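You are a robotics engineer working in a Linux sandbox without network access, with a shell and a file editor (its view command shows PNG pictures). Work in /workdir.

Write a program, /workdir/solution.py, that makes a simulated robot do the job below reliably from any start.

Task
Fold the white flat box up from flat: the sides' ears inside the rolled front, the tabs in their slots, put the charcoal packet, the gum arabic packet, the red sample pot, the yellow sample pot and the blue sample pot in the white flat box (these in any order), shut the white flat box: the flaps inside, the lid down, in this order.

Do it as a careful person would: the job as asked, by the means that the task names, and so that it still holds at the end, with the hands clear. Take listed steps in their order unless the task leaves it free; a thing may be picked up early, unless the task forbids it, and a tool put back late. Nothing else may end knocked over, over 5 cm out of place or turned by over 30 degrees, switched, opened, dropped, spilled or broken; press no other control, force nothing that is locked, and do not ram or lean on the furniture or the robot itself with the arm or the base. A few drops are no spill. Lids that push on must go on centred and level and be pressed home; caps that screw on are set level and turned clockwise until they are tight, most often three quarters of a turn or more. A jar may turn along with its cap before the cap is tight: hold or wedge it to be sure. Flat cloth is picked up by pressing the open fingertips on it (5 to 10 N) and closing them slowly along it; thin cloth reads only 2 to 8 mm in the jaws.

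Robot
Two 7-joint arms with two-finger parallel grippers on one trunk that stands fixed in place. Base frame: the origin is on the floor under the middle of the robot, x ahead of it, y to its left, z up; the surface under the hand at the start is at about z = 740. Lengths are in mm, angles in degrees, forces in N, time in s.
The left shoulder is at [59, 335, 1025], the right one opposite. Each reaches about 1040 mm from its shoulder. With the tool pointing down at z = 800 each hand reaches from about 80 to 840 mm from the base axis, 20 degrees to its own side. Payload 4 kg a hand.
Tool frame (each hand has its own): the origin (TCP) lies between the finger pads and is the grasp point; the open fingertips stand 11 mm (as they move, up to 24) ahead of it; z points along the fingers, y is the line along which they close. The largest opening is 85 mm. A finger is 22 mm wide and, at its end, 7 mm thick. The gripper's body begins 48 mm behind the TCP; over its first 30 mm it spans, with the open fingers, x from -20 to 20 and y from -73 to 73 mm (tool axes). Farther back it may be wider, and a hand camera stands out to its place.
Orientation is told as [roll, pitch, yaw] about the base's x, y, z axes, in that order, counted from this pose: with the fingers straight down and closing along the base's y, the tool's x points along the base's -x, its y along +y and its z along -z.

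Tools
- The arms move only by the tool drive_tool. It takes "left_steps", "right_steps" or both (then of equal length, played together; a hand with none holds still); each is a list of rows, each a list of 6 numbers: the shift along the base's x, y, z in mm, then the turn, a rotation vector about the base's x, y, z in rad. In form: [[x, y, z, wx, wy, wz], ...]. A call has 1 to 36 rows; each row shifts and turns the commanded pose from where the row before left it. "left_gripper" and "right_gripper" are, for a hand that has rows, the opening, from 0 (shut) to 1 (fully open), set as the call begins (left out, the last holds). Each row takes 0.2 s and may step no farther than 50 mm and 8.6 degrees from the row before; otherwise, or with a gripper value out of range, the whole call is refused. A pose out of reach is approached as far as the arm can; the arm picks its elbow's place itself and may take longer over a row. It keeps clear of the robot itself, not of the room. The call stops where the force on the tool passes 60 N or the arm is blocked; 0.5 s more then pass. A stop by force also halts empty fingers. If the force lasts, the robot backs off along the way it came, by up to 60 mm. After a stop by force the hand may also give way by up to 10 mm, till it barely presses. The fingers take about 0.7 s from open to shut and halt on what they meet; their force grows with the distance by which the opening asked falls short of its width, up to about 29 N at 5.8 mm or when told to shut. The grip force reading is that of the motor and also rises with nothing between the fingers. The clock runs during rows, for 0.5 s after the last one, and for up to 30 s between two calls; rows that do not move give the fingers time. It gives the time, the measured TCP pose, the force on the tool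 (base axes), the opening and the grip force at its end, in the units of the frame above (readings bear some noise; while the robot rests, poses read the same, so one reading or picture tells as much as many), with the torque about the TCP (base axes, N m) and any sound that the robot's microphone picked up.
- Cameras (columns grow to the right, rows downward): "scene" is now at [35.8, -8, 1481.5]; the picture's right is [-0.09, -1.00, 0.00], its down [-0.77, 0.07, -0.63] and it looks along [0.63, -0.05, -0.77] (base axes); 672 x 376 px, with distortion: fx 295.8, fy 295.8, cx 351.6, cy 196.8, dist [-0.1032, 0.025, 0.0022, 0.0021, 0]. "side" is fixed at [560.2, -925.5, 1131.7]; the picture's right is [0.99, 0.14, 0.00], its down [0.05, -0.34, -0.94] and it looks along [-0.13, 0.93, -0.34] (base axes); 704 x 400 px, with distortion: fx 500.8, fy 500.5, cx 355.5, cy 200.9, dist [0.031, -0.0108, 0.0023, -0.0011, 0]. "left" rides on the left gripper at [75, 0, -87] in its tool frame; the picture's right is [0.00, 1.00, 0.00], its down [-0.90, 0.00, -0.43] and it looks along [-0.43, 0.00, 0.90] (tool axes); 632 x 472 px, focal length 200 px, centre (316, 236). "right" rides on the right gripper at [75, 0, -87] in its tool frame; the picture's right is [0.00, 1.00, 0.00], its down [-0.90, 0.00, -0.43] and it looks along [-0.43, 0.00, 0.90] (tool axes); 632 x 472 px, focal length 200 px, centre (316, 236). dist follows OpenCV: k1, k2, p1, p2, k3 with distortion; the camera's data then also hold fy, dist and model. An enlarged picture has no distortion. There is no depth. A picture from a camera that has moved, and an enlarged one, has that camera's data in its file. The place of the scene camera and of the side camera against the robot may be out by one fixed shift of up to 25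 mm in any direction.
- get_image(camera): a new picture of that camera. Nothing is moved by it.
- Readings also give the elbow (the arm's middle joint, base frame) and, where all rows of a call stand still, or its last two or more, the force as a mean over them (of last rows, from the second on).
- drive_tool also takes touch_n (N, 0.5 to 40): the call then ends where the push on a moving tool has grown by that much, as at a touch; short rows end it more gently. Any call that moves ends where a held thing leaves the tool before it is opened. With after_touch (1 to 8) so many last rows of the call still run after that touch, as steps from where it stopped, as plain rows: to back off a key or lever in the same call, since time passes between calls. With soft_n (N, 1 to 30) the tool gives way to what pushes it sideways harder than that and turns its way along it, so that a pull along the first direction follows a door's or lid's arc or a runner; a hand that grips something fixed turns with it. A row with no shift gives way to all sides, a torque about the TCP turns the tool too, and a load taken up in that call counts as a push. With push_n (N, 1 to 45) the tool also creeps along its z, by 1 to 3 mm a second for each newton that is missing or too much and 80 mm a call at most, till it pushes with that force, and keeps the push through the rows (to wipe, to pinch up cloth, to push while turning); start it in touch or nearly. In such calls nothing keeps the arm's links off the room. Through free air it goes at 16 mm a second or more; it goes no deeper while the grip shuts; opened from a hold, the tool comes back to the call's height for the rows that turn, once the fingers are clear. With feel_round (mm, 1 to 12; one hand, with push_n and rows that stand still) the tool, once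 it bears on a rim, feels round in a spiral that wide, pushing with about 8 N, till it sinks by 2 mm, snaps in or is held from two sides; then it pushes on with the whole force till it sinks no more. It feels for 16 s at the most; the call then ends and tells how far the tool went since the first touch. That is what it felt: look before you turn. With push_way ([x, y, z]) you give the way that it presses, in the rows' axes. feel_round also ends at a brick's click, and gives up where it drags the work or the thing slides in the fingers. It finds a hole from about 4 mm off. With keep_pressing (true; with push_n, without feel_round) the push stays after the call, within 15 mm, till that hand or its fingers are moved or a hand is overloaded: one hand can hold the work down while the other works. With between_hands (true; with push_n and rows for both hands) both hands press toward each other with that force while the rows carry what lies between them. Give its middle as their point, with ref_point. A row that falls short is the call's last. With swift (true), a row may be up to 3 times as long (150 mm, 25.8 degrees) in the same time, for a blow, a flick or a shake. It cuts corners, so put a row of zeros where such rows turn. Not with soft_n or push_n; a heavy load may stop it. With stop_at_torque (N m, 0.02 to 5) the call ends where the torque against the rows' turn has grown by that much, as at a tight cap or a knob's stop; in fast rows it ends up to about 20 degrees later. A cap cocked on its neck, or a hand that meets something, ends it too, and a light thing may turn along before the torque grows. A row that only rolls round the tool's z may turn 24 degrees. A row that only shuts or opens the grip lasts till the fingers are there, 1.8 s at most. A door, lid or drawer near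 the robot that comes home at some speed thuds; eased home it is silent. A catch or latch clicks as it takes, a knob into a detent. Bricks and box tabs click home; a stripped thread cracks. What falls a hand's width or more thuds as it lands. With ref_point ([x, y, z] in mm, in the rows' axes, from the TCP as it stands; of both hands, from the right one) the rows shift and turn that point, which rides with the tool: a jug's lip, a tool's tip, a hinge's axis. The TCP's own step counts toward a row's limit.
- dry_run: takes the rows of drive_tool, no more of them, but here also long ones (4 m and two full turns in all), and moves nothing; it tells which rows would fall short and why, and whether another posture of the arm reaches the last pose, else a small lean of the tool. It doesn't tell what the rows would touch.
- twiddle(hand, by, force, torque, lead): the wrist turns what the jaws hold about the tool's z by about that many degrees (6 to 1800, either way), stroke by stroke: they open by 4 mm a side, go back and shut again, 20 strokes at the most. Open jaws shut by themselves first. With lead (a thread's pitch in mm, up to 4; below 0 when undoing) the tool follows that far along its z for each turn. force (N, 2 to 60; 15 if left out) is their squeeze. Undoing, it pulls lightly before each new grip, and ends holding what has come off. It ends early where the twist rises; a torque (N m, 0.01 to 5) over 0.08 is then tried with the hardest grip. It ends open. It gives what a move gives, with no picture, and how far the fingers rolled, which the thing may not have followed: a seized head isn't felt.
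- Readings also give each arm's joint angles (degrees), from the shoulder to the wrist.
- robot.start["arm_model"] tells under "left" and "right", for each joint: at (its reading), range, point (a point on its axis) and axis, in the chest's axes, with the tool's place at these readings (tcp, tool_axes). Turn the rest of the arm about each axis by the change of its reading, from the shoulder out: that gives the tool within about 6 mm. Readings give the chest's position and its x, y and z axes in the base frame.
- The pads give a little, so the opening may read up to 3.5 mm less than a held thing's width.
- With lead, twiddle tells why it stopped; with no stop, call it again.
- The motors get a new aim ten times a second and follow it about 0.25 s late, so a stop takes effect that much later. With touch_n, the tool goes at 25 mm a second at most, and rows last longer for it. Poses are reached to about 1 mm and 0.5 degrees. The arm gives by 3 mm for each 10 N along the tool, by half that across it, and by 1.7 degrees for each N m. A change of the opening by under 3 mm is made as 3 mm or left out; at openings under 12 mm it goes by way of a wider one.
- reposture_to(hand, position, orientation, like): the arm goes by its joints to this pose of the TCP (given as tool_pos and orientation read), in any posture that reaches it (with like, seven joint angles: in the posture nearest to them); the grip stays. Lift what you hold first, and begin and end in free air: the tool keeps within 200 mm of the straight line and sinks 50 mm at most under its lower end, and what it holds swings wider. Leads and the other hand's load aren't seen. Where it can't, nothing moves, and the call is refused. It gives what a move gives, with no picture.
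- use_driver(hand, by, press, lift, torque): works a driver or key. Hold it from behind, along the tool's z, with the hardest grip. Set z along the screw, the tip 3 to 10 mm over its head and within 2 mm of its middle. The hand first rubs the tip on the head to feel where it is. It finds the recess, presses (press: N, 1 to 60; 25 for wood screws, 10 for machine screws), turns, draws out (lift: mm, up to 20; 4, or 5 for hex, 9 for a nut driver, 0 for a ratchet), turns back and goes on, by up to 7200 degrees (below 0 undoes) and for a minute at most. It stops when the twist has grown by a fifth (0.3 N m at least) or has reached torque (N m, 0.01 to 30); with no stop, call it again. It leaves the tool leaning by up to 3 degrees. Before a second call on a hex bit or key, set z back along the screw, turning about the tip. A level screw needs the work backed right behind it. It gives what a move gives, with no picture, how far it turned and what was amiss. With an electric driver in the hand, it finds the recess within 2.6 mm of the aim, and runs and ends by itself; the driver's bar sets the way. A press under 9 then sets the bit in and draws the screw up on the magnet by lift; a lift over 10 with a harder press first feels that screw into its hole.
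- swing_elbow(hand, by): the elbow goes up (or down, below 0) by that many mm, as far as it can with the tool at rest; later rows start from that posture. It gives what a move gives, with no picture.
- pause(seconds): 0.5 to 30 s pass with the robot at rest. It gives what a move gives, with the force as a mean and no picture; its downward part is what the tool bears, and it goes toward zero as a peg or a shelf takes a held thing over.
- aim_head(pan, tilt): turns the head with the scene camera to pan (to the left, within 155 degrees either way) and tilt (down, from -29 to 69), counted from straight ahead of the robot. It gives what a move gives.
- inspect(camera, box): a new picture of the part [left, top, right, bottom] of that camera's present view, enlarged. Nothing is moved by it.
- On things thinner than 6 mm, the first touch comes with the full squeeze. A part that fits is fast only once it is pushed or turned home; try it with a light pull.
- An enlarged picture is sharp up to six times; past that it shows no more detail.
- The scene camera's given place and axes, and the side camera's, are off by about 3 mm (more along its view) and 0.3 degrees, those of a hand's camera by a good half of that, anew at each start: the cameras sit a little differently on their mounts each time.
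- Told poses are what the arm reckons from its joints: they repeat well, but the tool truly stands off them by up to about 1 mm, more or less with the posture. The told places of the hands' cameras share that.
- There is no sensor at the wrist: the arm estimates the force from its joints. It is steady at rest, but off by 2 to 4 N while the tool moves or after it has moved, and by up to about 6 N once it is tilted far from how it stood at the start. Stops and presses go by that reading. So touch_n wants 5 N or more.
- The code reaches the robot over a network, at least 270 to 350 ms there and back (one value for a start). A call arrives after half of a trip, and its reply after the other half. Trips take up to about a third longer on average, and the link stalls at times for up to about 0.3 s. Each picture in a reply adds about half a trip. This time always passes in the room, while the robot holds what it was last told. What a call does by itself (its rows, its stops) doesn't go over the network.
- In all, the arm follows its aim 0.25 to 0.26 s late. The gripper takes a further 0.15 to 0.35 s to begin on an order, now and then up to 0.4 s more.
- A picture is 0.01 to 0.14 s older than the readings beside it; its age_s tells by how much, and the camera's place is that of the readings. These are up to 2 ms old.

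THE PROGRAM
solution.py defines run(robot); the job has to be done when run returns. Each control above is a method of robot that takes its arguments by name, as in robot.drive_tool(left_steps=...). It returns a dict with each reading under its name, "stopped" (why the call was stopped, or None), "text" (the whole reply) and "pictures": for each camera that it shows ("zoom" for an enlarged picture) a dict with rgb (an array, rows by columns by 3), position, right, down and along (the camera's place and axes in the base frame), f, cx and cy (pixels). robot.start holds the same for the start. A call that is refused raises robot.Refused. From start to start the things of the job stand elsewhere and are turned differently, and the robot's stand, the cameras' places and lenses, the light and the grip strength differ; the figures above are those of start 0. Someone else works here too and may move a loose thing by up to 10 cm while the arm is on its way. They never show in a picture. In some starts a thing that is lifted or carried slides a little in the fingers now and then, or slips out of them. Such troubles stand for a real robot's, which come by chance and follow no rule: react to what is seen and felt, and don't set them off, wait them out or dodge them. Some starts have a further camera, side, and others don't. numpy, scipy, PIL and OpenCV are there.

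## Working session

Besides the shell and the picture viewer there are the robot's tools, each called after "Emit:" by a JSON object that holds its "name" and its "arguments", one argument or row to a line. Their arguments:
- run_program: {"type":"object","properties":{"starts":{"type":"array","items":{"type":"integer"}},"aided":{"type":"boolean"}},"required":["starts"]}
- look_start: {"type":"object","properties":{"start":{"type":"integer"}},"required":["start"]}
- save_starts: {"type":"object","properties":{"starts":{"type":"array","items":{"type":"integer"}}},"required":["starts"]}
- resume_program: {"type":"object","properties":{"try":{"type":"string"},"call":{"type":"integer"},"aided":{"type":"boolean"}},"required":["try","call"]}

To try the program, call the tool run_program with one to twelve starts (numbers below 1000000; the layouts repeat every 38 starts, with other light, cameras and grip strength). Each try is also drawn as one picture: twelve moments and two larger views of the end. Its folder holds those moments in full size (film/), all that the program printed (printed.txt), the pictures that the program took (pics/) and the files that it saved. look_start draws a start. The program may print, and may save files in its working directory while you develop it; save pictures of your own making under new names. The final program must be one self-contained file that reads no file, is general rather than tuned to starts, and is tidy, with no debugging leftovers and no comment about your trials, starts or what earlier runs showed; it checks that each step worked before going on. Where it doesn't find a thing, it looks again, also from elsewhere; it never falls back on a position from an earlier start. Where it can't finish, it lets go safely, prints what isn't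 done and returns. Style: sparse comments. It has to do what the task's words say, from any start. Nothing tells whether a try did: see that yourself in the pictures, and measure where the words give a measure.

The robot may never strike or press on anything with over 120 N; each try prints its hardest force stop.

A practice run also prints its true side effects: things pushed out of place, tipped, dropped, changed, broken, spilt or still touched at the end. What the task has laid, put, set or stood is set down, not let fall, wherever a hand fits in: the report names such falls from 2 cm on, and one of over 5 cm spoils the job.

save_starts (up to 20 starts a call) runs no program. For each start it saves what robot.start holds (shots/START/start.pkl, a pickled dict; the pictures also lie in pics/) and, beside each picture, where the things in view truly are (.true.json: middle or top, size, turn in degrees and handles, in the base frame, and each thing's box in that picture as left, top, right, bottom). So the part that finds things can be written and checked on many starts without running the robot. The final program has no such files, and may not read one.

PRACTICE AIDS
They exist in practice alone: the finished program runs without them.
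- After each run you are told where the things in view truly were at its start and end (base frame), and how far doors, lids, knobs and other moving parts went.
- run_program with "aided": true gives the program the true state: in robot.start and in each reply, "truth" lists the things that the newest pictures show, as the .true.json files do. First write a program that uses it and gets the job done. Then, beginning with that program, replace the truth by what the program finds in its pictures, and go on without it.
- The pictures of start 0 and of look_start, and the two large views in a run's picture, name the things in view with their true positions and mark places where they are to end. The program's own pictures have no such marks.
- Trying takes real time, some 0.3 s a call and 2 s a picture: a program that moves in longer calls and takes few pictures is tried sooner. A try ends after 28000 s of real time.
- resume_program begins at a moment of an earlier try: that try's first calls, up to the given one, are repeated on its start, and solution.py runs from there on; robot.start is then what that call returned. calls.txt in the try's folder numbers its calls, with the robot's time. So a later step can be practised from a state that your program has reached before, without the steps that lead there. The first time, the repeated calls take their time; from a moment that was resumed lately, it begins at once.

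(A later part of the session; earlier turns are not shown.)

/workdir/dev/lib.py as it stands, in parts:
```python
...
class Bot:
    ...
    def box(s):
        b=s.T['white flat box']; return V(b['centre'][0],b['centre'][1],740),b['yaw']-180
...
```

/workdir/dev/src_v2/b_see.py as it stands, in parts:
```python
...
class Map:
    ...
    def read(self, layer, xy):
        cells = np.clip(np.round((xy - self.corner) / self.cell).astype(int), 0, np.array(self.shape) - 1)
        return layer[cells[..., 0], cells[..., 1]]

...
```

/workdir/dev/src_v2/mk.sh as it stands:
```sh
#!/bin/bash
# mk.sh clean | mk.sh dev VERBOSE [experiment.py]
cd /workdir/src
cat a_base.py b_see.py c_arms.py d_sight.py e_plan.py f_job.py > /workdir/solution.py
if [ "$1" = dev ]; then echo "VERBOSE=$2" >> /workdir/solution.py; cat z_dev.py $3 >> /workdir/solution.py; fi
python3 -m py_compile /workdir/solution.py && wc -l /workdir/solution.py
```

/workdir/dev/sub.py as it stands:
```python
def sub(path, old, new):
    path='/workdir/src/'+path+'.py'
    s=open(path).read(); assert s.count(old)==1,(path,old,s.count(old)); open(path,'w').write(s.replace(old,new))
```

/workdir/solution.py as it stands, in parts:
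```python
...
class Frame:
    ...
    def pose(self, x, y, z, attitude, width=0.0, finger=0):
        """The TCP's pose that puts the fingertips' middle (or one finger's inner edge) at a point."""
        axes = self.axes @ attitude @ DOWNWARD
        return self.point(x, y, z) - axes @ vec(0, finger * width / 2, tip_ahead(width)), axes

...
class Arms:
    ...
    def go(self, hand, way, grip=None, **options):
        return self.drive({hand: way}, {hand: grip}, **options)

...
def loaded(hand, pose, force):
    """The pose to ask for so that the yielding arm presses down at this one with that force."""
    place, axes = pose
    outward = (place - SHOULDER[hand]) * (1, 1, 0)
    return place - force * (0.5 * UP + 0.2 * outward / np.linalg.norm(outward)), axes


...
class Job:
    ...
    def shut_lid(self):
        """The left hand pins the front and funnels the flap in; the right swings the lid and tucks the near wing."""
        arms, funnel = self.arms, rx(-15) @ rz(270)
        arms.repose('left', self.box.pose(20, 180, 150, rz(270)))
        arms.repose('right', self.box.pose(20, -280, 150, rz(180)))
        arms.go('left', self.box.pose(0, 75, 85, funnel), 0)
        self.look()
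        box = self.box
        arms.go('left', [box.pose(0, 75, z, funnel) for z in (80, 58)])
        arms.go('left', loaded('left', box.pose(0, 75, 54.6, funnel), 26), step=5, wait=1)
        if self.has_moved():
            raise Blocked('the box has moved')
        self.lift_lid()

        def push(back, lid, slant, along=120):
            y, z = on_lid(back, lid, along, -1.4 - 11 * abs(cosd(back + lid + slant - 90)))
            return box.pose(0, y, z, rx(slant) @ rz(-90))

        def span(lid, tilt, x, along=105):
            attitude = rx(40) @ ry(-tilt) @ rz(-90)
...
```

```bash
cd /workdir; python3 - <<'EOF'
exec(open('/workdir/dev/sub.py').read())
sub('f_job', """        arms.go('left', loaded('left', box.pose(0, 75, 54.6, funnel), 26), step=5, wait=1)
""", """        arms.go('left', loaded('left', box.pose(0, 75, 54.6, funnel), 26), step=5, wait=1)
        arms.go('left', arms.aim['left'], push_n=26, push_way=[0, 0, -1], keep_pressing=True, wait=2)
""")
EOF
src/mk.sh clean; awk 'length>120{print FILENAME": "FNR}' solution.py; grep -n "print(" solution.py; grep -n "#" solution.py; cat src/b_see.py src/d_sight.py src/e_plan.py
```

```text
1487 /workdir/solution.py
740:    def footprint(box):
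771:        footprint = self.footprint(box)
829:                print(f'{what}: {trouble}')
1481:            print(f'Stopped: {trouble}. Not done:', ', '.join(name for name, _ in stages[k:]))
1485:                print(f'The hands could not be cleared: {further}')
1487:    print('The box is folded, packed and shut.')
102:# size and label: length, width (, height); rim: colour round the label; slot: x, y and the
103:# hand's yaw in the box; pinch: the fingertips' height over the thing's foot
112:# Packets come in between the back ears, pots over the middle of the front.
702:# What a step needs of the box's place: where each wrist goes, and where fingers come down on the table.
788:# thing: its frame, turned as the hand is; along: how far from its middle it is taken
850:    # Looking
932:    # Holding and shifting the box
999:    # Folding
1149:        # Drawing up while squeezing takes the tabs' load off the floor as they slide to their slots.
1199:    # Packing
1213:        # The thick part of a finger passes over what is low.
1282:        # The camera goes on the cap's side, so that it comes to be on top.
1327:                return grasp, 0.0  # It has not moved, so it leans on something.
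1338:        # Close to a wall, the finger has to wedge its way in.
1391:    # Shutting


def dense(outline, spacing, inset=0.0):
    """Points along a closed outline, and the number of the edge that each lies on."""
    points, edges = [], []
    for k, (a, b) in enumerate(zip(outline, np.roll(outline, -1, 0))):
        length = np.linalg.norm(b - a)
        if length > 2 * inset:
            along = np.linspace(inset, length - inset, int((length - 2 * inset) / spacing) + 2)
            points.append(a + np.outer(along / length, b - a))
            edges += [k] * len(along)
    return np.concatenate(points), np.array(edges)


class Map:
    """A grid of cells on a level plane."""

    def __init__(self, middle, half, cell=2.0, z=TABLE):
        self.cell = cell
        self.corner = np.asarray(middle[:2], float) - half
        self.shape = tuple(int(2 * h / cell) + 1 for h in np.broadcast_to(half, 2))
        xy = self.corner + cell * np.stack(np.indices(self.shape), -1)
        self.points = np.dstack([xy, np.full(self.shape, z)])

    def fill(self, polygons):
        mask = np.zeros(self.shape, np.uint8)
        for polygon in polygons:
            cells = np.clip((polygon - self.corner) / self.cell, -4000, 4000)
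            cv2.fillPoly(mask, [np.round(cells[:, ::-1] * 16).astype(np.int32)], 1, shift=4)
        return mask

    def read(self, layer, xy):
        cells = np.clip(np.round((xy - self.corner) / self.cell).astype(int), 0, np.array(self.shape) - 1)
        return layer[cells[..., 0], cells[..., 1]]

    def grown(self, mask, by):
        size = 2 * int(abs(by) / self.cell + 0.5) + 1
        disc = cv2.getStructuringElement(cv2.MORPH_ELLIPSE, (size, size))
        return (cv2.dilate if by > 0 else cv2.erode)(mask, disc)


class View:
    """One picture, its camera, and the balls that stand for the arms in it."""

    def __init__(self, camera, picture, balls, error):
        self.camera, self.picture, self.balls = camera, picture, balls
        self.rgb = np.asarray(picture['rgb'], np.float32)
        self.error = error
        self.eye, self.axes = self.mounted(error)

    def mounted(self, error):
        axes = np.column_stack([self.picture[k] for k in ('right', 'down', 'along')])
        return self.picture['position'] + axes @ error[:3], axes @ cv2.Rodrigues(np.radians(error[3:]))[0]

    def pixels(self, points):
        seen = (points - self.eye) @ self.axes
        depth = np.maximum(seen[..., 2], 1e-3)
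        x, y = np.clip(seen[..., 0] / depth, -2, 2), np.clip(seen[..., 1] / depth, -2, 2)
        lens = self.picture
        if lens.get('dist') is not None:
            k1, k2, p1, p2, k3 = lens['dist'][:5]
            r2 = x * x + y * y
            gain = 1 + r2 * (k1 + r2 * (k2 + r2 * k3))
            x, y = x * gain + 2 * p1 * x * y + p2 * (r2 + 2 * x * x), y * gain + p1 * (r2 + 2 * y * y) + 2 * p2 * x * y
        return np.stack([lens['cx'] + lens['f'] * x, lens['cy'] + lens.get('fy', lens['f']) * y], -1)

    def colours(self, points):
        """The colours at a grid of points; black outside the picture."""
        uv = (self.pixels(points) - 0.5).astype(np.float32)
        return cv2.remap(self.rgb, uv[..., 0], uv[..., 1], cv2.INTER_LINEAR)

    def shows(self, points):
        uv = self.pixels(points)
        inside = ((uv > 2) & (uv < np.array(self.rgb.shape[1::-1]) - 2)).all(-1)
        rays = (points - self.eye).astype(np.float32)
        rays /= np.linalg.norm(rays, axis=-1, keepdims=True)
        to_balls = self.balls[:, :3] - self.eye
        tangent = np.sqrt(np.maximum((to_balls ** 2).sum(1) - self.balls[:, 3] ** 2, 1))
        return inside & (rays @ (to_balls / tangent[:, None]).T.astype(np.float32) < 1).all(-1)

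    def cast(self, points, eye=None):
        """Where the lines of sight through these points meet the table."""
        eye = self.eye if eye is None else eye
        return eye[:2] + (points[..., :2] - eye[:2]) * (eye[2] - TABLE) / np.maximum(eye[2] - points[..., 2:], 1)

    def faces(self, box):
        """For each panel, the outline of its face toward the camera: flat, and cast on the table."""
        faces = {}
        for name, (axes, shift) in box.placements().items():
            outline = PANELS[name][3]
            flat = np.c_[outline, np.full(len(outline), np.sign((self.eye - shift) @ axes[:, 2]) * CARD / 2)]
            faces[name] = flat, self.cast(flat @ axes.T + shift)
        return faces

    def silhouette(self, box, grid):
        return grid.fill([cast for _, cast in self.faces(box).values()])

    def spread(self, grid):
        self.grid = grid
        self.map = self.colours(grid.points)
        self.open = self.shows(grid.points)

    def match(self, box, turns):
        """The place where the box's silhouette best covers what is white."""
        blue = self.map[..., 2]
        low, high = np.percentile(blue[self.open], (45, 95))
        white = np.clip(3 * (blue - low) / (high - low + 1) - 1, -1, 1) * self.open
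        white = np.pad(white[::2, ::2], 40).astype(np.float32)
        best = (-np.inf, box)
        for by in turns:
            turned = Box(*box.place + (0, 0, by), box.angles)
            corners = np.concatenate([cast for _, cast in self.faces(turned).values()])
            low, high = corners.min(0), corners.max(0)
            patch = Map((low + high) / 2, (high - low) / 2 + 24, 2 * self.grid.cell)
            mask = self.silhouette(turned, patch)
            scores = cv2.matchTemplate(white, (2.0 * mask - patch.grown(mask, 24)).astype(np.float32), cv2.TM_CCORR)
            cell = np.array(np.unravel_index(scores.argmax(), scores.shape)) - 40
            if scores.max() > best[0]:
                shift = self.grid.corner + cell * patch.cell - patch.corner
                best = scores.max(), Box(*turned.place + (*shift, 0), box.angles)
        return best[1]

    def learn_colours(self, box):
        """Samples card and wood round the box; False where too little of either shows."""
        mask = self.silhouette(box, self.grid)
        card = self.map[self.open & (self.grid.grown(mask, -6) > 0)]
        wood = self.map[self.open & (self.grid.grown(mask, 40) > self.grid.grown(mask, 10))]
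        if min(len(card), len(wood)) < 200:
            return False
        self.dark = 0.3 * np.percentile(wood[:, 0], 70)
        self.card_tint = np.percentile(card[:, 2] / (card[:, 0] + 1), 65)
        self.wood_tint = np.percentile(wood[:, 2] / (wood[:, 0] + 1), 40)
        self.level = np.percentile(wood[:, 0], 60)
        return self.card_tint > self.wood_tint + 0.08

    def whiteness(self, rgb):
        """About 1 on card and 0 on wood, whatever the shade."""
        return (rgb[..., 2] / (rgb[..., 0] + 1) - self.wood_tint) / (self.card_tint - self.wood_tint)

    def evidence(self, table):
        """The map as +1 on card, -1 on wood and 0 where neither can be told."""
        x = self.grid.points[..., 0]
        known = self.open & (self.map[..., 0] > self.dark) & (x > table[0]) & (x < table[1])
        return np.clip(4 * (self.whiteness(self.map) - 0.4), -1, 1) * known

    def edges(self, box, search):
        """Finds the silhouette's edges near where the model has them."""
        grid, faces, placed = self.grid, self.faces(box), box.placements()
        mask = grid.fill([cast for _, cast in faces.values()])
        names, flats, spots, normals = [], [], [], []
        for name, (flat, cast) in faces.items():
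            points, edge = dense(flat, 6.0, 4.0)
            run = np.roll(cast, -1, 0) - cast
            way = np.sign(cv2.contourArea(cast.astype(np.float32), True))
            normal = way * run[:, ::-1] * (1, -1) / (np.linalg.norm(run, axis=1, keepdims=True) + 1e-6)
            names += [name] * len(points)
            flats.append(points)
            spots.append(self.cast(points @ placed[name][0].T + placed[name][1]))
            normals.append(normal[edge])
        names, flats, spots, normals = np.array(names), np.vstack(flats), np.vstack(spots), np.vstack(normals)
        outer = grid.read(mask, spots - 5 * normals) > 0
        for out in (4, 8, 12):
            outer &= grid.read(mask, spots + out * normals) == 0
        outer &= grid.read(self.open, spots - 4 * normals) & grid.read(self.open, spots + 4 * normals)
        names, flats, spots, normals = names[outer], flats[outer], spots[outer], normals[outer]
        if not outer.any():
            return Edges(self, names, flats, np.zeros((0, 3)), normals, normals)

        steps = np.arange(-search - 4, search + 4.1, 0.5)
        lines = spots[:, None] + steps[:, None] * normals[:, None]
        along = normals[:, None, ::-1] * (1, -1)
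        rgb = np.mean([self.colours(np.dstack([lines + side * along, np.full(lines.shape[:2], TABLE)]))
                       for side in (-2, -1, 0, 1, 2)], 0)
        contrast = (rgb[..., 2] - self.wood_tint * rgb[..., 0]) / (self.level * (self.card_tint - self.wood_tint))
        offsets = np.arange(-8, 9)
        drop = cv2.filter2D(contrast.astype(np.float32), -1, (-offsets * np.exp(-offsets ** 2 / 12.5) / 6.1)[None])
        peak = drop[:, 8:-8].argmax(1) + 8
        rows = np.arange(len(peak))
        before, at, after = (drop[rows, peak + k] for k in (-1, 0, 1))
        good = (at > 0.1) & (at >= before) & (at >= after)
        good &= (self.whiteness(rgb[rows, peak - 7]) > 0.3) & (self.whiteness(rgb[rows, peak + 8]) < 0.45)
        found = steps[peak] + 0.25 * (before - after) / np.minimum(before - 2 * at + after, -1e-6)
        rays = (np.c_[spots + found[:, None] * normals, np.full(len(spots), TABLE)] - self.eye) @ self.axes
        return Edges(self, names[good], flats[good], rays[good], normals[good], normals)

    def label(self, good, middle, half, foot):
        """The frame of a thing, from its white label, if it stands at the height foot; None if it is not seen."""
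        grid = Map(middle, half, 1.0 if np.max(half) > 90 else 0.5, TABLE + foot + good.size[2])
        white = cv2.GaussianBlur(self.colours(grid.points).min(-1), (0, 0), 0.6 / grid.cell)
        unshaded = white / (cv2.GaussianBlur(white, (0, 0), 4 / grid.cell) + 1)
        masks = [white > level * white.max() for level in np.linspace(0.25, 0.9, 9)]
        masks += [unshaded > level for level in (0.68, 0.76, 0.84, 0.92)]
        roundish = good.label[0] == good.label[1]
        best = (0.36, None)
        for mask in masks:
            outlines, nesting = cv2.findContours(mask.astype(np.uint8), cv2.RETR_CCOMP, cv2.CHAIN_APPROX_NONE)
            for outline, (*_, parent) in zip(outlines, nesting[0] if outlines else []):
                if parent >= 0 or len(outline) * grid.cell < 2 * good.label[1]:
                    continue
                hull = cv2.convexHull(np.float32(grid.corner + grid.cell * outline[:, 0, ::-1]))
                centre, (length, width), yaw = cv2.minAreaRect(hull)
                if length < width:
                    length, width, yaw = width, length, yaw + 90
                fill = cv2.contourArea(hull) / (length * width + 1e-6)
                misfit = max(np.abs(vec(length, width) + grid.cell - good.label).max() / good.label[1],
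                             2 * abs(fill - (0.79 if roundish else 0.97)))
                if misfit < best[0] and self.rimmed(good, Frame(*centre, yaw), grid.points[0, 0, 2]):
                    if roundish:
                        moments = cv2.moments(hull - np.float32(centre))
                        centre = centre + vec(moments['m10'], moments['m01']) / moments['m00']
                    best = misfit, Frame(*centre, yaw)
        return best[1]

    def rimmed(self, good, frame, z):
        """Whether what lies round a label has the colour of this thing."""
        def ring(by):
            if good.label[0] == good.label[1]:
                xy = np.array([(cosd(a), sind(a)) for a in range(0, 360, 10)]) * (good.label[0] / 2 + 1.4 * by)
            else:
                xy = dense(np.array(both_sides([(1, 1), (1, -1)])) * good.label / 2, 4)[0]
                xy = xy * (1 + 2 * by / np.array(good.label))
            return self.colours((np.c_[xy, np.full(len(xy), z - TABLE)] @ frame.axes.T + frame.origin)[None])[0]

        red, green, blue = (np.minimum(ring(2), ring(3.5)) / (np.percentile(ring(-3), 75, axis=0) + 1)).T
        return {'red': (green < 0.55 * red) & (blue < 0.55 * red),
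                'yellow': (green >= 0.55 * red) & (green < 1.15 * red) & (blue < 0.52 * green),
                'blue': (blue > 1.3 * green) & (blue > 1.5 * red),
                'green': (red < 0.66) & (green > 1.02 * red),
                'black': red < 0.66}[good.rim].mean() > 0.6

    def painted(self, colour):
        """The map as +1 where it has this colour, -1 where it has another and 0 where it is hidden."""
        rgb = self.map / (np.percentile(self.map[self.open], 98, axis=0) + 1)
        palette = np.array(list(PALETTE.values()))
        nearest = (rgb @ (palette.T / np.linalg.norm(palette, axis=1))).argmax(-1)
        mask = (nearest == list(PALETTE).index(colour)) & (rgb.max(-1) > 0.2)
        return cv2.GaussianBlur((2.0 * mask - 1) * self.open, (0, 0), 1)


class Edges:
    """Points of the model's outline, and the lines of sight on which a view shows them."""

    def __init__(self, view, names, flats, rays, normals, sought):
        self.view, self.flats, self.rays, self.normals, self.sought = view, flats, rays, normals, sought
        self.groups = {name: names == name for name in set(names)}

    def misses(self, placed, error):
        eye, axes = self.view.mounted(error)
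        points = np.zeros_like(self.flats)
        for name, rows in self.groups.items():
            points[rows] = self.flats[rows] @ placed[name][0].T + placed[name][1]
        return ((self.view.cast(eye + self.rays @ axes.T, eye) - self.view.cast(points, eye)) * self.normals).sum(1)


def softened(misses):
    return np.sign(misses) * np.sqrt(np.log1p(misses ** 2))


def pot_skin():
    """Points on a pot, about its middle; their normals, scaled by area; and which of them lie on a label."""
    skin = [((20 * cosd(a), 20 * sind(a), z), (18 * cosd(a), 18 * sind(a), 0), -11 < z < 1)
            for z in np.linspace(-14, 14, 11) for a in np.arange(0, 360, 18) + 7 * z]
    across = np.arange(-18, 19, 4.5)
    skin += [((x, y, 15.5 * end), (0, 0, 20 * end), end > 0 and np.hypot(x, y) < 12)
             for x in across for y in across for end in (-1, 1) if np.hypot(x, y) < 20]
    return map(np.array, zip(*skin))


def fit_pot(views, colour):
    """The middle and the axis of the pot that best explains this colour in the views; None if there is none."""
    points, normals, label = pot_skin()
    paints = [view.painted(colour) for view in views]
    seeds = np.vstack([0.88 * view.grid.points[paint > 0.5] + 0.12 * view.eye for view, paint in zip(views, paints)])
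    if not len(seeds):
        return None

    def merits(middles, turns):
        axes = turns.as_matrix().transpose(0, 2, 1)
        skins, outward, total = middles[:, None] + points @ axes, normals @ axes, 0
        for view, paint in zip(views, paints):
            rays = view.eye - middles
            rays *= 200 ** 2 / np.linalg.norm(rays, axis=1, keepdims=True) ** 3
            shown = np.maximum(outward @ rays[..., None], 0)[..., 0]
            found = view.grid.read(paint, view.cast(skins))
            total += (shown * np.where(label, -np.maximum(found, 0), found + 0.3 * abs(found))).sum(1)
        return total / len(views)

    random = np.random.default_rng(0)
    middles, turns = random.choice(seeds, 3000), Rotation.from_quat(random.normal(size=(3000, 4)))
    for spread in np.geomspace(8, 0.5, 16):
        merit = merits(middles, turns)
        best = np.repeat(np.argsort(-merit)[:60], 10)
        noise = random.normal(0, spread, (2, len(best), 3))
        middles, turns = middles[best] + noise[0], Rotation.from_rotvec(noise[1] / 16) * turns[best]
    return (middles[:10].mean(0), turns[:10].mean().apply(UP)) if merit.max() > 70 else None


class Sight:
    """Takes pictures and reads the box, the table and the goods from them."""

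    DOUBT = {'scene': vec(15, 15, 15, 0.3, 0.3, 0.3), 'left': vec(2, 2, 2, 0.2, 0.2, 0.2),
             'right': vec(2, 2, 2, 0.2, 0.2, 0.2)}

    def __init__(self, arms):
        self.arms = arms
        self.errors = {camera: np.zeros(6) for camera in self.DOUBT}
        self.table = (0.0, 2000.0)
        self.overview = None

    def view(self, camera, middle=None, half=None):
        """A new picture; for the head's camera, enlarged on the part round a point if one is given."""
        if middle is None or camera != 'scene':
            picture = self.arms.call('get_image', camera=camera)['pictures'][camera]
        else:
            corners = [(x * half[0], y * half[1], z) for x in (-1, 1) for y in (-1, 1) for z in (0, 60)]
            uv, size = self.overview.pixels(middle + np.array(corners)), np.array(self.overview.rgb.shape[1::-1])
            frame = np.r_[np.clip(uv.min(0), 0, size - 60), np.clip(uv.max(0), 60, size)].astype(int)
            picture = self.arms.call('inspect', camera=camera, box=frame.tolist())['pictures']['zoom']
        return View(camera, picture, self.arms.balls(camera), self.errors[camera])

    def views_of(self, box, hands):
        middle = box.point(0, -65)
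        views = [self.view('scene', middle, (230, 330))] + [self.view(hand) for hand in hands]
        for view in views:
            view.spread(Map(middle, (290, 380)))
        return views

    def fit(self, views, box):
        """Fits the box's place and its raised creases to the edges; also gives the share of edges that agree."""
        views = [view for view in views if view.learn_colours(box)]
        if not views:
            return box, 0.0
        loose = [name for name, angle in box.angles.items() if angle]
        expected = np.r_[box.place, [box.angles[name] for name in loose]]
        doubt = np.r_[20, 20, 5, np.full(len(loose), 2.0)]

        def shaped(values):
            return Box(*values[:3], dict(zip(loose, values[3:])))

        def misses(values):
            placed = shaped(values).placements()
            return np.concatenate([found.misses(placed, found.view.error) for found in edges])

        def costs(values):
            return np.r_[softened(misses(values) / scale), softened((values - expected) / doubt / 3) * 3]

        values = expected
        for search, scale in ((12, 3.0), (4, 1.0)):
            edges = [view.edges(shaped(values), search) for view in views]
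            values = least_squares(costs, values, ftol=1e-4, max_nfev=12).x
        fitted = shaped(values)
        agreeing = np.vstack([found.normals for found in edges])[np.abs(misses(values)) < 2]
        sought = np.vstack([found.sought for found in edges])
        weights = [((normals @ fitted.axes[:2, :2]) ** 2).sum(0) for normals in (agreeing, sought)]
        return fitted, (weights[0] / (weights[1] + 4)).min()

    def locate(self, views, box):
        found, share = self.fit(views, box)
        if share < 0.6:
            elsewhere, other_share = self.fit(views, views[0].match(box, range(-40, 41, 4)))
            if other_share > share + 0.1:
                return elsewhere, other_share
        return found, share

    def angle(self, views, box, crease, angles):
        """The angle of a crease that the silhouettes bear out; where they leave it open, the one expected."""
        views = [(view, view.evidence(self.table)) for view in views if view.learn_colours(box)]
        angles = np.r_[box.angles.get(crease, 0.0), angles]
        scores = np.array([sum((evidence * view.silhouette(box.bent({crease: angle}), view.grid)).sum()
                               for view, evidence in views) for angle in angles])
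        return angles[np.argmax(scores - np.minimum(4 * np.abs(angles - angles[0]), 80))]

    def calibrate(self, looks):
        """Finds how each camera sits on its mount, from looks at the flat blank with the hands turned two ways."""
        places, edges = [], []
        for views, guess in looks:
            for view in views:
                box = view.match(guess, range(-4, 5, 2))
                if view.learn_colours(box):
                    found = view.edges(self.fit([view], box)[0], 8)
                    if len(found.rays) > max(50, 0.6 * len(found.sought)):
                        edges.append((len(places), found))
            places.append(guess.place)
        if {found.view.camera for _, found in edges} != set(self.DOUBT):
            raise Failed('the flat box is not seen by all cameras')
        doubt = np.concatenate(list(self.DOUBT.values()))

        def split(values):
            return dict(zip(self.DOUBT, values[:18].reshape(3, 6))), values[18:].reshape(-1, 3)

        def misses(values, weigh):
            errors, places = split(values)
            placed = [Box(*place).placements() for place in places]
            data = np.concatenate([found.misses(placed[k], errors[found.view.camera]) for k, found in edges])
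            return np.r_[weigh(data) / 2.5, values[:18] / doubt]

        values = np.r_[np.zeros(18), np.ravel(places)]
        for weigh in (np.positive, softened):
            values = least_squares(misses, values, args=(weigh,), ftol=1e-5, max_nfev=20).x
        self.errors, places = split(values)
        return Box(*places[-1])

    def find_table(self, view, box):
        """The x of the table's near and far edges."""
        grid = Map(box.origin, (400, 450))
        rgb = view.colours(grid.points)
        clear = view.shows(grid.points) & (grid.grown(view.silhouette(box, grid), 10) == 0)
        warmth = np.array([np.median(row[keep, :2].sum(1) - 2 * row[keep, 2]) if keep.sum() > 40 else 0.0
                           for row, keep in zip(rgb, clear)])
        middle = len(warmth) // 2
        off = np.r_[True, warmth[1:-1] < 0.7 * np.median(warmth[middle - 50:middle + 50]), True]
        ends = np.flatnonzero(off[:middle])[-1], middle + np.flatnonzero(off[middle:])[0]
        self.table = tuple(grid.corner[0] + grid.cell * np.array(ends))


# What a step needs of the box's place: where each wrist goes, and where fingers come down on the table.
Need = namedtuple('Need', 'left right spots')
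NEEDS = {
    'front': Need([(150, 28, 315), (125, 100, 335), (0, 290, 300), (70, 190, 330)], [(0, -55, 275)],
                  [(153, 28), (70, 196)]),
    'back ears': Need([(0, 73, 350)], [(125, -90, 340)], []),
    'packing': Need([(55, 25, 430)], [(44, -32, 420), (-25, 26, 420)], []),
    'far wing': Need([(0, -20, 280)], [(138, -222, 315)], [(141, -222), (0, -175)]),
    'near wing': Need([(0, -20, 280)], [], [(-141, -222), (0, -175)]),
    'flap': Need([(0, -20, 280)], [(25, -325, 315)], [(25, -326), (0, -175)]),
    'shutting': Need([(55, 25, 430)], [(44, -32, 420), (-25, 26, 420)], [(0, -290)]),
}


class Room:
    """Tells where on the table the box can stand for a step."""

    def __init__(self, table, obstacles):
        self.table = table
        self.obstacles = obstacles

    @staticmethod
    def carried(places, points):
        c, s = cosd(places[:, 2:]), sind(places[:, 2:])
        x, y = np.asarray(points, float)[:, :2].T
        return np.stack([places[:, :1] + c * x - s * y, places[:, 1:2] + s * x + c * y], -1)

    def clearance(self, xy):
        gaps = []
        for frame, size in self.obstacles:
            out = np.abs((xy - frame.origin[:2]) @ frame.axes[:2, :2]) - np.array(size) / 2
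            gaps.append(np.linalg.norm(np.maximum(out, 0), axis=-1) + np.minimum(out.max(-1), 0))
        return np.min(gaps, 0)

    def on_table(self, xy):
        return np.minimum(xy[..., 0] - self.table[0], self.table[1] - xy[..., 0]).min(-1)

    @staticmethod
    def footprint(box):
        placed = Box(0, 0, 0, box.angles).placements()
        points = np.vstack([np.c_[flat, np.zeros(len(flat))] @ placed[name][0].T + placed[name][1]
                            for name, (*_, outline) in PANELS.items() for flat in [dense(outline, 25)[0]]])
        return points[(np.abs(points[:, 0]) > 80) | (points[:, 1] > 60) | (points[:, 1] < -260)]

    def slack(self, places, step):
        """By how many mm these places meet a step's needs."""
        need = NEEDS[step]
        slacks = [self.on_table(self.carried(places, PANELS['floor'][3])) + 15, 2 * (30 - np.abs(places[:, 2]))]
        for hand, wrists in zip(HANDS, need):
            if wrists:
                level = np.linalg.norm(self.carried(places, wrists) - SHOULDER[hand][:2], axis=-1)
                slacks.append(REACH - np.hypot(level, TABLE + np.array(wrists)[:, 2] - SHOULDER[hand][2]).max(-1))
        if need.spots:
            spots = self.carried(places, need.spots)
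            slacks += [self.clearance(spots).min(-1) - 16, self.on_table(spots) - 14]
        return np.min(slacks, 0)

    def better_place(self, box, steps):
        """None if the box stands well for the first step; else a place for it and for as many of the rest as can be."""
        here = box.place[None]
        if self.slack(here, steps[0])[0] >= 0:
            return None
        places = here + np.mgrid[-160:121:8, -120:161:8, -45:46:5].reshape(3, -1).T
        first = self.slack(places, steps[0])
        keep = np.argsort(-first)[:max(500, (first > 0).sum())]
        places, first = places[keep], first[keep]
        merit = 4 * np.minimum(first, 10) - 0.04 * np.linalg.norm(places - here, axis=1) - 0.15 * np.abs(places[:, 2])
        for k, step in enumerate(steps[1:]):
            merit += 0.9 ** k * np.interp(self.slack(places, step), (-60, -1, 5, 12), (-16, -10, 0, 1))
        footprint = self.footprint(box)
        wanted = np.minimum(np.linspace(self.clearance(self.carried(here, footprint)).min() - 2, 30, 9), 4)
        for k in np.argsort(-merit)[:600]:
            if first[k] > self.slack(here, steps[0])[0] + 4:
                swept = self.carried(np.linspace(box.place, places[k], 9), footprint)
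                if (self.clearance(swept).min(-1) >= wanted).all():
                    return places[k]
        return None
```

Emit:
{"name": "run_program", "arguments": {
  "starts": [85,88,89,90,91,92,93,94,95,96,97,98]
}}

```text
start 85: the program ran to its end; ended at 669 s after 347 calls; force stops 0; side effects: none; picture: runs/080_start85/film.png
truly, at the start (base frame, mm): white flat box middle [634.0, 139.0, 741.0], turned 174.0 degrees; charcoal packet middle [628.0, -253.0, 757.0], turned -99.0 degrees; white flat box inside top [633.0, 137.0, 743.0], turned 174.0 degrees; gum arabic packet middle [524.0, -236.0, 758.0], turned -99.0 degrees; sample pot middle [678.0, 434.0, 763.0], turned -94.0 degrees; sample pot middle [598.0, 440.0, 763.0], turned -94.0 degrees; sample pot middle [519.0, 446.0, 763.0], turned -94.0 degrees; white flat box right front ear middle [530.0, 252.0, 741.0], turned to -0.0 degrees (shut 90.0, open 0.0); jar board middle [598.0, 440.0, 744.0], turned -94.0 degrees; white flat box inner wall middle [649.0, 298.0, 741.0], turned to -0.0 degrees (shut 90.0, open 0.0); white flat box wall top middle [646.0, 269.0, 741.0], turned to -0.0 degrees (shut 90.0, open 0.0); white flat box right lid wing middle [510.0, -53.0, 741.0], turned to 0.0 degrees (shut 90.0, open 0.0); white flat box front wall middle [644.0, 241.0, 741.0], turned to -0.0 degrees (shut 90.0, open 0.0); white flat box lid middle [614.0, -60.0, 741.0], turned to 0.0 degrees (shut 90.0, open 0.0); white flat box lid flap middle [605.0, -151.0, 741.0], turned to 0.0 degrees (shut 90.0, open 0.0); white flat box right side middle [519.0, 150.0, 741.0], turned to 0.0 degrees (shut 90.0, open 0.0)
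truly, at the end (base frame, mm): white flat box middle [513.0, 151.0, 741.0], turned -165.0 degrees; charcoal packet middle [481.0, 169.0, 752.0], turned 15.0 degrees; white flat box inside top [514.0, 149.0, 743.0], turned -165.0 degrees; gum arabic packet middle [561.0, 131.0, 753.0], turned -76.0 degrees; sample pot middle [513.0, 125.0, 758.0], turned -88.0 degrees; sample pot middle [560.0, 189.0, 758.0], turned -90.0 degrees; sample pot middle [467.0, 111.0, 758.0], turned -93.0 degrees; white flat box wall top middle [495.0, 222.0, 792.0], turned to 93.9 degrees (shut 90.0, open 0.0); white flat box front wall middle [494.0, 225.0, 767.0], turned to 89.5 degrees (shut 90.0, open 0.0); white flat box inner wall middle [496.0, 218.0, 767.0], turned to 85.3 degrees (shut 90.0, open 0.0); white flat box right front ear middle [437.0, 207.0, 767.0], turned to 89.6 degrees (shut 90.0, open 0.0); white flat box lid flap middle [497.0, 214.0, 765.0], turned to 90.9 degrees (shut 90.0, open 0.0); white flat box left front ear middle [553.0, 237.0, 767.0], turned to 89.6 degrees (shut 90.0, open 0.0); jar board middle [598.0, 440.0, 744.0], turned -94.0 degrees; white flat box back wall middle [533.0, 77.0, 767.0], turned to 90.5 degrees (shut 90.0, open 0.0); white flat box lid middle [515.0, 147.0, 789.0], turned to 92.2 degrees (shut 90.0, open 0.0)
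truly, parts that move: white flat box right front ear turns from 90 (shut) to 0 (open) degrees: -0 at the start, -54.6 to 158.3 on the way, 89.6 at the end; white flat box inner wall turns from 90 (shut) to 0 (open) degrees: -0 at the start, -1.2 to 108.9 on the way, 85.3 at the end; white flat box wall top turns from 90 (shut) to 0 (open) degrees: -0 at the start, -0.1 to 120.7 on the way, 93.9 at the end; white flat box right lid wing turns from 90 (shut) to 0 (open) degrees: 0 at the start, 0 to 101.8 on the way, 87.9 at the end; white flat box front wall turns from 90 (shut) to 0 (open) degrees: -0 at the start, -0 to 91.4 on the way, 89.5 at the end; white flat box lid turns from 90 (shut) to 0 (open) degrees: 0 at the start, -2.6 to 92.2 on the way, 92.2 at the end; white flat box lid flap turns from 90 (shut) to 0 (open) degrees: 0 at the start, 0 to 172 on the way, 90.9 at the end; white flat box right side turns from 90 (shut) to 0 (open) degrees: 0 at the start, 0 to 154.3 on the way, 89.7 at the end
The box is folded, packed and shut.

start 88: the program ran to its end; ended at 641 s after 321 calls; force stops 0; side effects: none; picture: runs/080_start88/film.png
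truly, at the start (base frame, mm): white flat box middle [547.0, -9.0, 741.0], turned 175.0 degrees; charcoal packet middle [574.0, -411.0, 757.0], turned -86.0 degrees; white flat box inside top [547.0, -11.0, 743.0], turned 175.0 degrees; gum arabic packet middle [470.0, -419.0, 758.0], turned -86.0 degrees; sample pot middle [612.0, 267.0, 763.0], turned -106.0 degrees; sample pot middle [535.0, 288.0, 763.0], turned -106.0 degrees; sample pot middle [458.0, 310.0, 763.0], turned -106.0 degrees; white flat box inner wall middle [562.0, 150.0, 741.0], turned to -0.0 degrees (shut 90.0, open 0.0); white flat box wall top middle [559.0, 122.0, 741.0], turned to -0.0 degrees (shut 90.0, open 0.0); jar board middle [535.0, 288.0, 744.0], turned -106.0 degrees; white flat box right front ear middle [443.0, 104.0, 741.0], turned to -0.0 degrees (shut 90.0, open 0.0); white flat box front wall middle [557.0, 93.0, 741.0], turned to -0.0 degrees (shut 90.0, open 0.0); white flat box left front ear middle [671.0, 83.0, 741.0], turned to -0.0 degrees (shut 90.0, open 0.0); white flat box right side middle [433.0, 2.0, 741.0], turned to 0.0 degrees (shut 90.0, open 0.0); white flat box right lid wing middle [425.0, -201.0, 741.0], turned to 0.0 degrees (shut 90.0, open 0.0); white flat box right back ear middle [424.0, -100.0, 741.0], turned to 0.0 degrees (shut 90.0, open 0.0)
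truly, at the end (base frame, mm): white flat box middle [524.0, -8.0, 741.0], turned 180.0 degrees; charcoal packet middle [498.0, 17.0, 752.0], turned 0.0 degrees; white flat box inside top [524.0, -10.0, 743.0], turned 180.0 degrees; gum arabic packet middle [568.0, -39.0, 753.0], turned -90.0 degrees; sample pot middle [517.0, -35.0, 758.0], turned -99.0 degrees; sample pot middle [579.0, 15.0, 758.0], turned -100.0 degrees; sample pot middle [468.0, -35.0, 758.0], turned -102.0 degrees; jar board middle [535.0, 288.0, 744.0], turned -106.0 degrees; white flat box wall top middle [524.0, 65.0, 792.0], turned to 93.9 degrees (shut 90.0, open 0.0); white flat box front wall middle [524.0, 69.0, 767.0], turned to 89.5 degrees (shut 90.0, open 0.0); white flat box inner wall middle [524.0, 61.0, 767.0], turned to 85.3 degrees (shut 90.0, open 0.0); white flat box lid flap middle [524.0, 57.0, 765.0], turned to 90.0 degrees (shut 90.0, open 0.0); white flat box right front ear middle [464.0, 65.0, 767.0], turned to 89.6 degrees (shut 90.0, open 0.0); white flat box left front ear middle [584.0, 65.0, 767.0], turned to 89.6 degrees (shut 90.0, open 0.0); white flat box back wall middle [524.0, -85.0, 767.0], turned to 90.5 degrees (shut 90.0, open 0.0); white flat box lid middle [524.0, -13.0, 789.0], turned to 92.2 degrees (shut 90.0, open 0.0)
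truly, parts that move: white flat box inner wall turns from 90 (shut) to 0 (open) degrees: -0 at the start, -1.3 to 110.3 on the way, 85.3 at the end; white flat box wall top turns from 90 (shut) to 0 (open) degrees: -0 at the start, -0 to 121.9 on the way, 93.9 at the end; white flat box right front ear turns from 90 (shut) to 0 (open) degrees: -0 at the start, -50.3 to 158.6 on the way, 89.6 at the end; white flat box front wall turns from 90 (shut) to 0 (open) degrees: -0 at the start, -0 to 90.8 on the way, 89.5 at the end; white flat box left front ear turns from 90 (shut) to 0 (open) degrees: -0 at the start, -49.4 to 160 on the way, 89.6 at the end; white flat box right side turns from 90 (shut) to 0 (open) degrees: 0 at the start, 0 to 153.8 on the way, 89.7 at the end; white flat box right lid wing turns from 90 (shut) to 0 (open) degrees: 0 at the start, 0 to 102.3 on the way, 87.9 at the end; white flat box right back ear turns from 90 (shut) to 0 (open) degrees: 0 at the start, -50.3 to 158.8 on the way, 86.1 at the end
The box is folded, packed and shut.

start 89: the program ran to its end; ended at 662 s after 333 calls; force stops 0; side effects: none; picture: runs/080_start89/film.png
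truly, at the start (base frame, mm): white flat box middle [623.0, -9.0, 741.0], turned 179.0 degrees; charcoal packet middle [705.0, -512.0, 757.0], turned -141.0 degrees; white flat box inside top [623.0, -10.0, 743.0], turned 179.0 degrees; gum arabic packet middle [639.0, -431.0, 758.0], turned -141.0 degrees; sample pot middle [634.0, 275.0, 763.0], turned -150.0 degrees; sample pot middle [593.0, 344.0, 763.0], turned -150.0 degrees; sample pot middle [553.0, 413.0, 763.0], turned -150.0 degrees; white flat box right lid wing middle [515.0, -208.0, 741.0], turned to 0.0 degrees (shut 90.0, open 0.0); white flat box right back ear middle [506.0, -108.0, 741.0], turned to 0.0 degrees (shut 90.0, open 0.0); white flat box lid middle [619.0, -208.0, 741.0], turned to 0.0 degrees (shut 90.0, open 0.0); white flat box lid flap middle [616.0, -300.0, 741.0], turned to 0.0 degrees (shut 90.0, open 0.0); white flat box back wall middle [621.0, -111.0, 741.0], turned to -0.0 degrees (shut 90.0, open 0.0); white flat box right front ear middle [511.0, 97.0, 741.0], turned to -0.0 degrees (shut 90.0, open 0.0); jar board middle [593.0, 344.0, 744.0], turned -150.0 degrees; white flat box inner wall middle [627.0, 151.0, 741.0], turned to -0.0 degrees (shut 90.0, open 0.0); white flat box right side middle [509.0, -6.0, 741.0], turned to 0.0 degrees (shut 90.0, open 0.0)
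truly, at the end (base frame, mm): white flat box middle [554.0, -9.0, 741.0], turned -175.0 degrees; charcoal packet middle [527.0, 14.0, 752.0], turned -175.0 degrees; white flat box inside top [554.0, -11.0, 743.0], turned -175.0 degrees; gum arabic packet middle [600.0, -37.0, 753.0], turned 95.0 degrees; sample pot middle [550.0, -35.0, 758.0], turned -139.0 degrees; sample pot middle [607.0, 21.0, 758.0], turned -146.0 degrees; sample pot middle [502.0, -39.0, 758.0], turned -154.0 degrees; white flat box wall top middle [548.0, 64.0, 792.0], turned to 93.7 degrees (shut 90.0, open 0.0); white flat box front wall middle [548.0, 67.0, 767.0], turned to 89.5 degrees (shut 90.0, open 0.0); jar board middle [593.0, 344.0, 744.0], turned -150.0 degrees; white flat box inner wall middle [548.0, 60.0, 767.0], turned to 85.5 degrees (shut 90.0, open 0.0); white flat box lid flap middle [549.0, 56.0, 765.0], turned to 91.3 degrees (shut 90.0, open 0.0); white flat box right front ear middle [488.0, 59.0, 767.0], turned to 89.6 degrees (shut 90.0, open 0.0); white flat box left front ear middle [608.0, 69.0, 767.0], turned to 89.6 degrees (shut 90.0, open 0.0); white flat box back wall middle [560.0, -85.0, 767.0], turned to 90.5 degrees (shut 90.0, open 0.0); white flat box lid middle [554.0, -14.0, 789.0], turned to 92.2 degrees (shut 90.0, open 0.0)
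truly, parts that move: white flat box right lid wing turns from 90 (shut) to 0 (open) degrees: 0 at the start, 0 to 101.1 on the way, 87.9 at the end; white flat box right back ear turns from 90 (shut) to 0 (open) degrees: 0 at the start, -43.9 to 159.7 on the way, 86.5 at the end; white flat box lid turns from 90 (shut) to 0 (open) degrees: 0 at the start, -0.5 to 92.2 on the way, 92.2 at the end; white flat box lid flap turns from 90 (shut) to 0 (open) degrees: 0 at the start, 0 to 172 on the way, 91.3 at the end; white flat box back wall turns from 90 (shut) to 0 (open) degrees: -0 at the start, -1.6 to 90.5 on the way, 90.5 at the end; white flat box right front ear turns from 90 (shut) to 0 (open) degrees: -0 at the start, -44 to 158.3 on the way, 89.6 at the end; white flat box inner wall turns from 90 (shut) to 0 (open) degrees: -0 at the start, -1.6 to 108.9 on the way, 85.5 at the end; white flat box right side turns from 90 (shut) to 0 (open) degrees: 0 at the start, 0 to 152.1 on the way, 89.6 at the end
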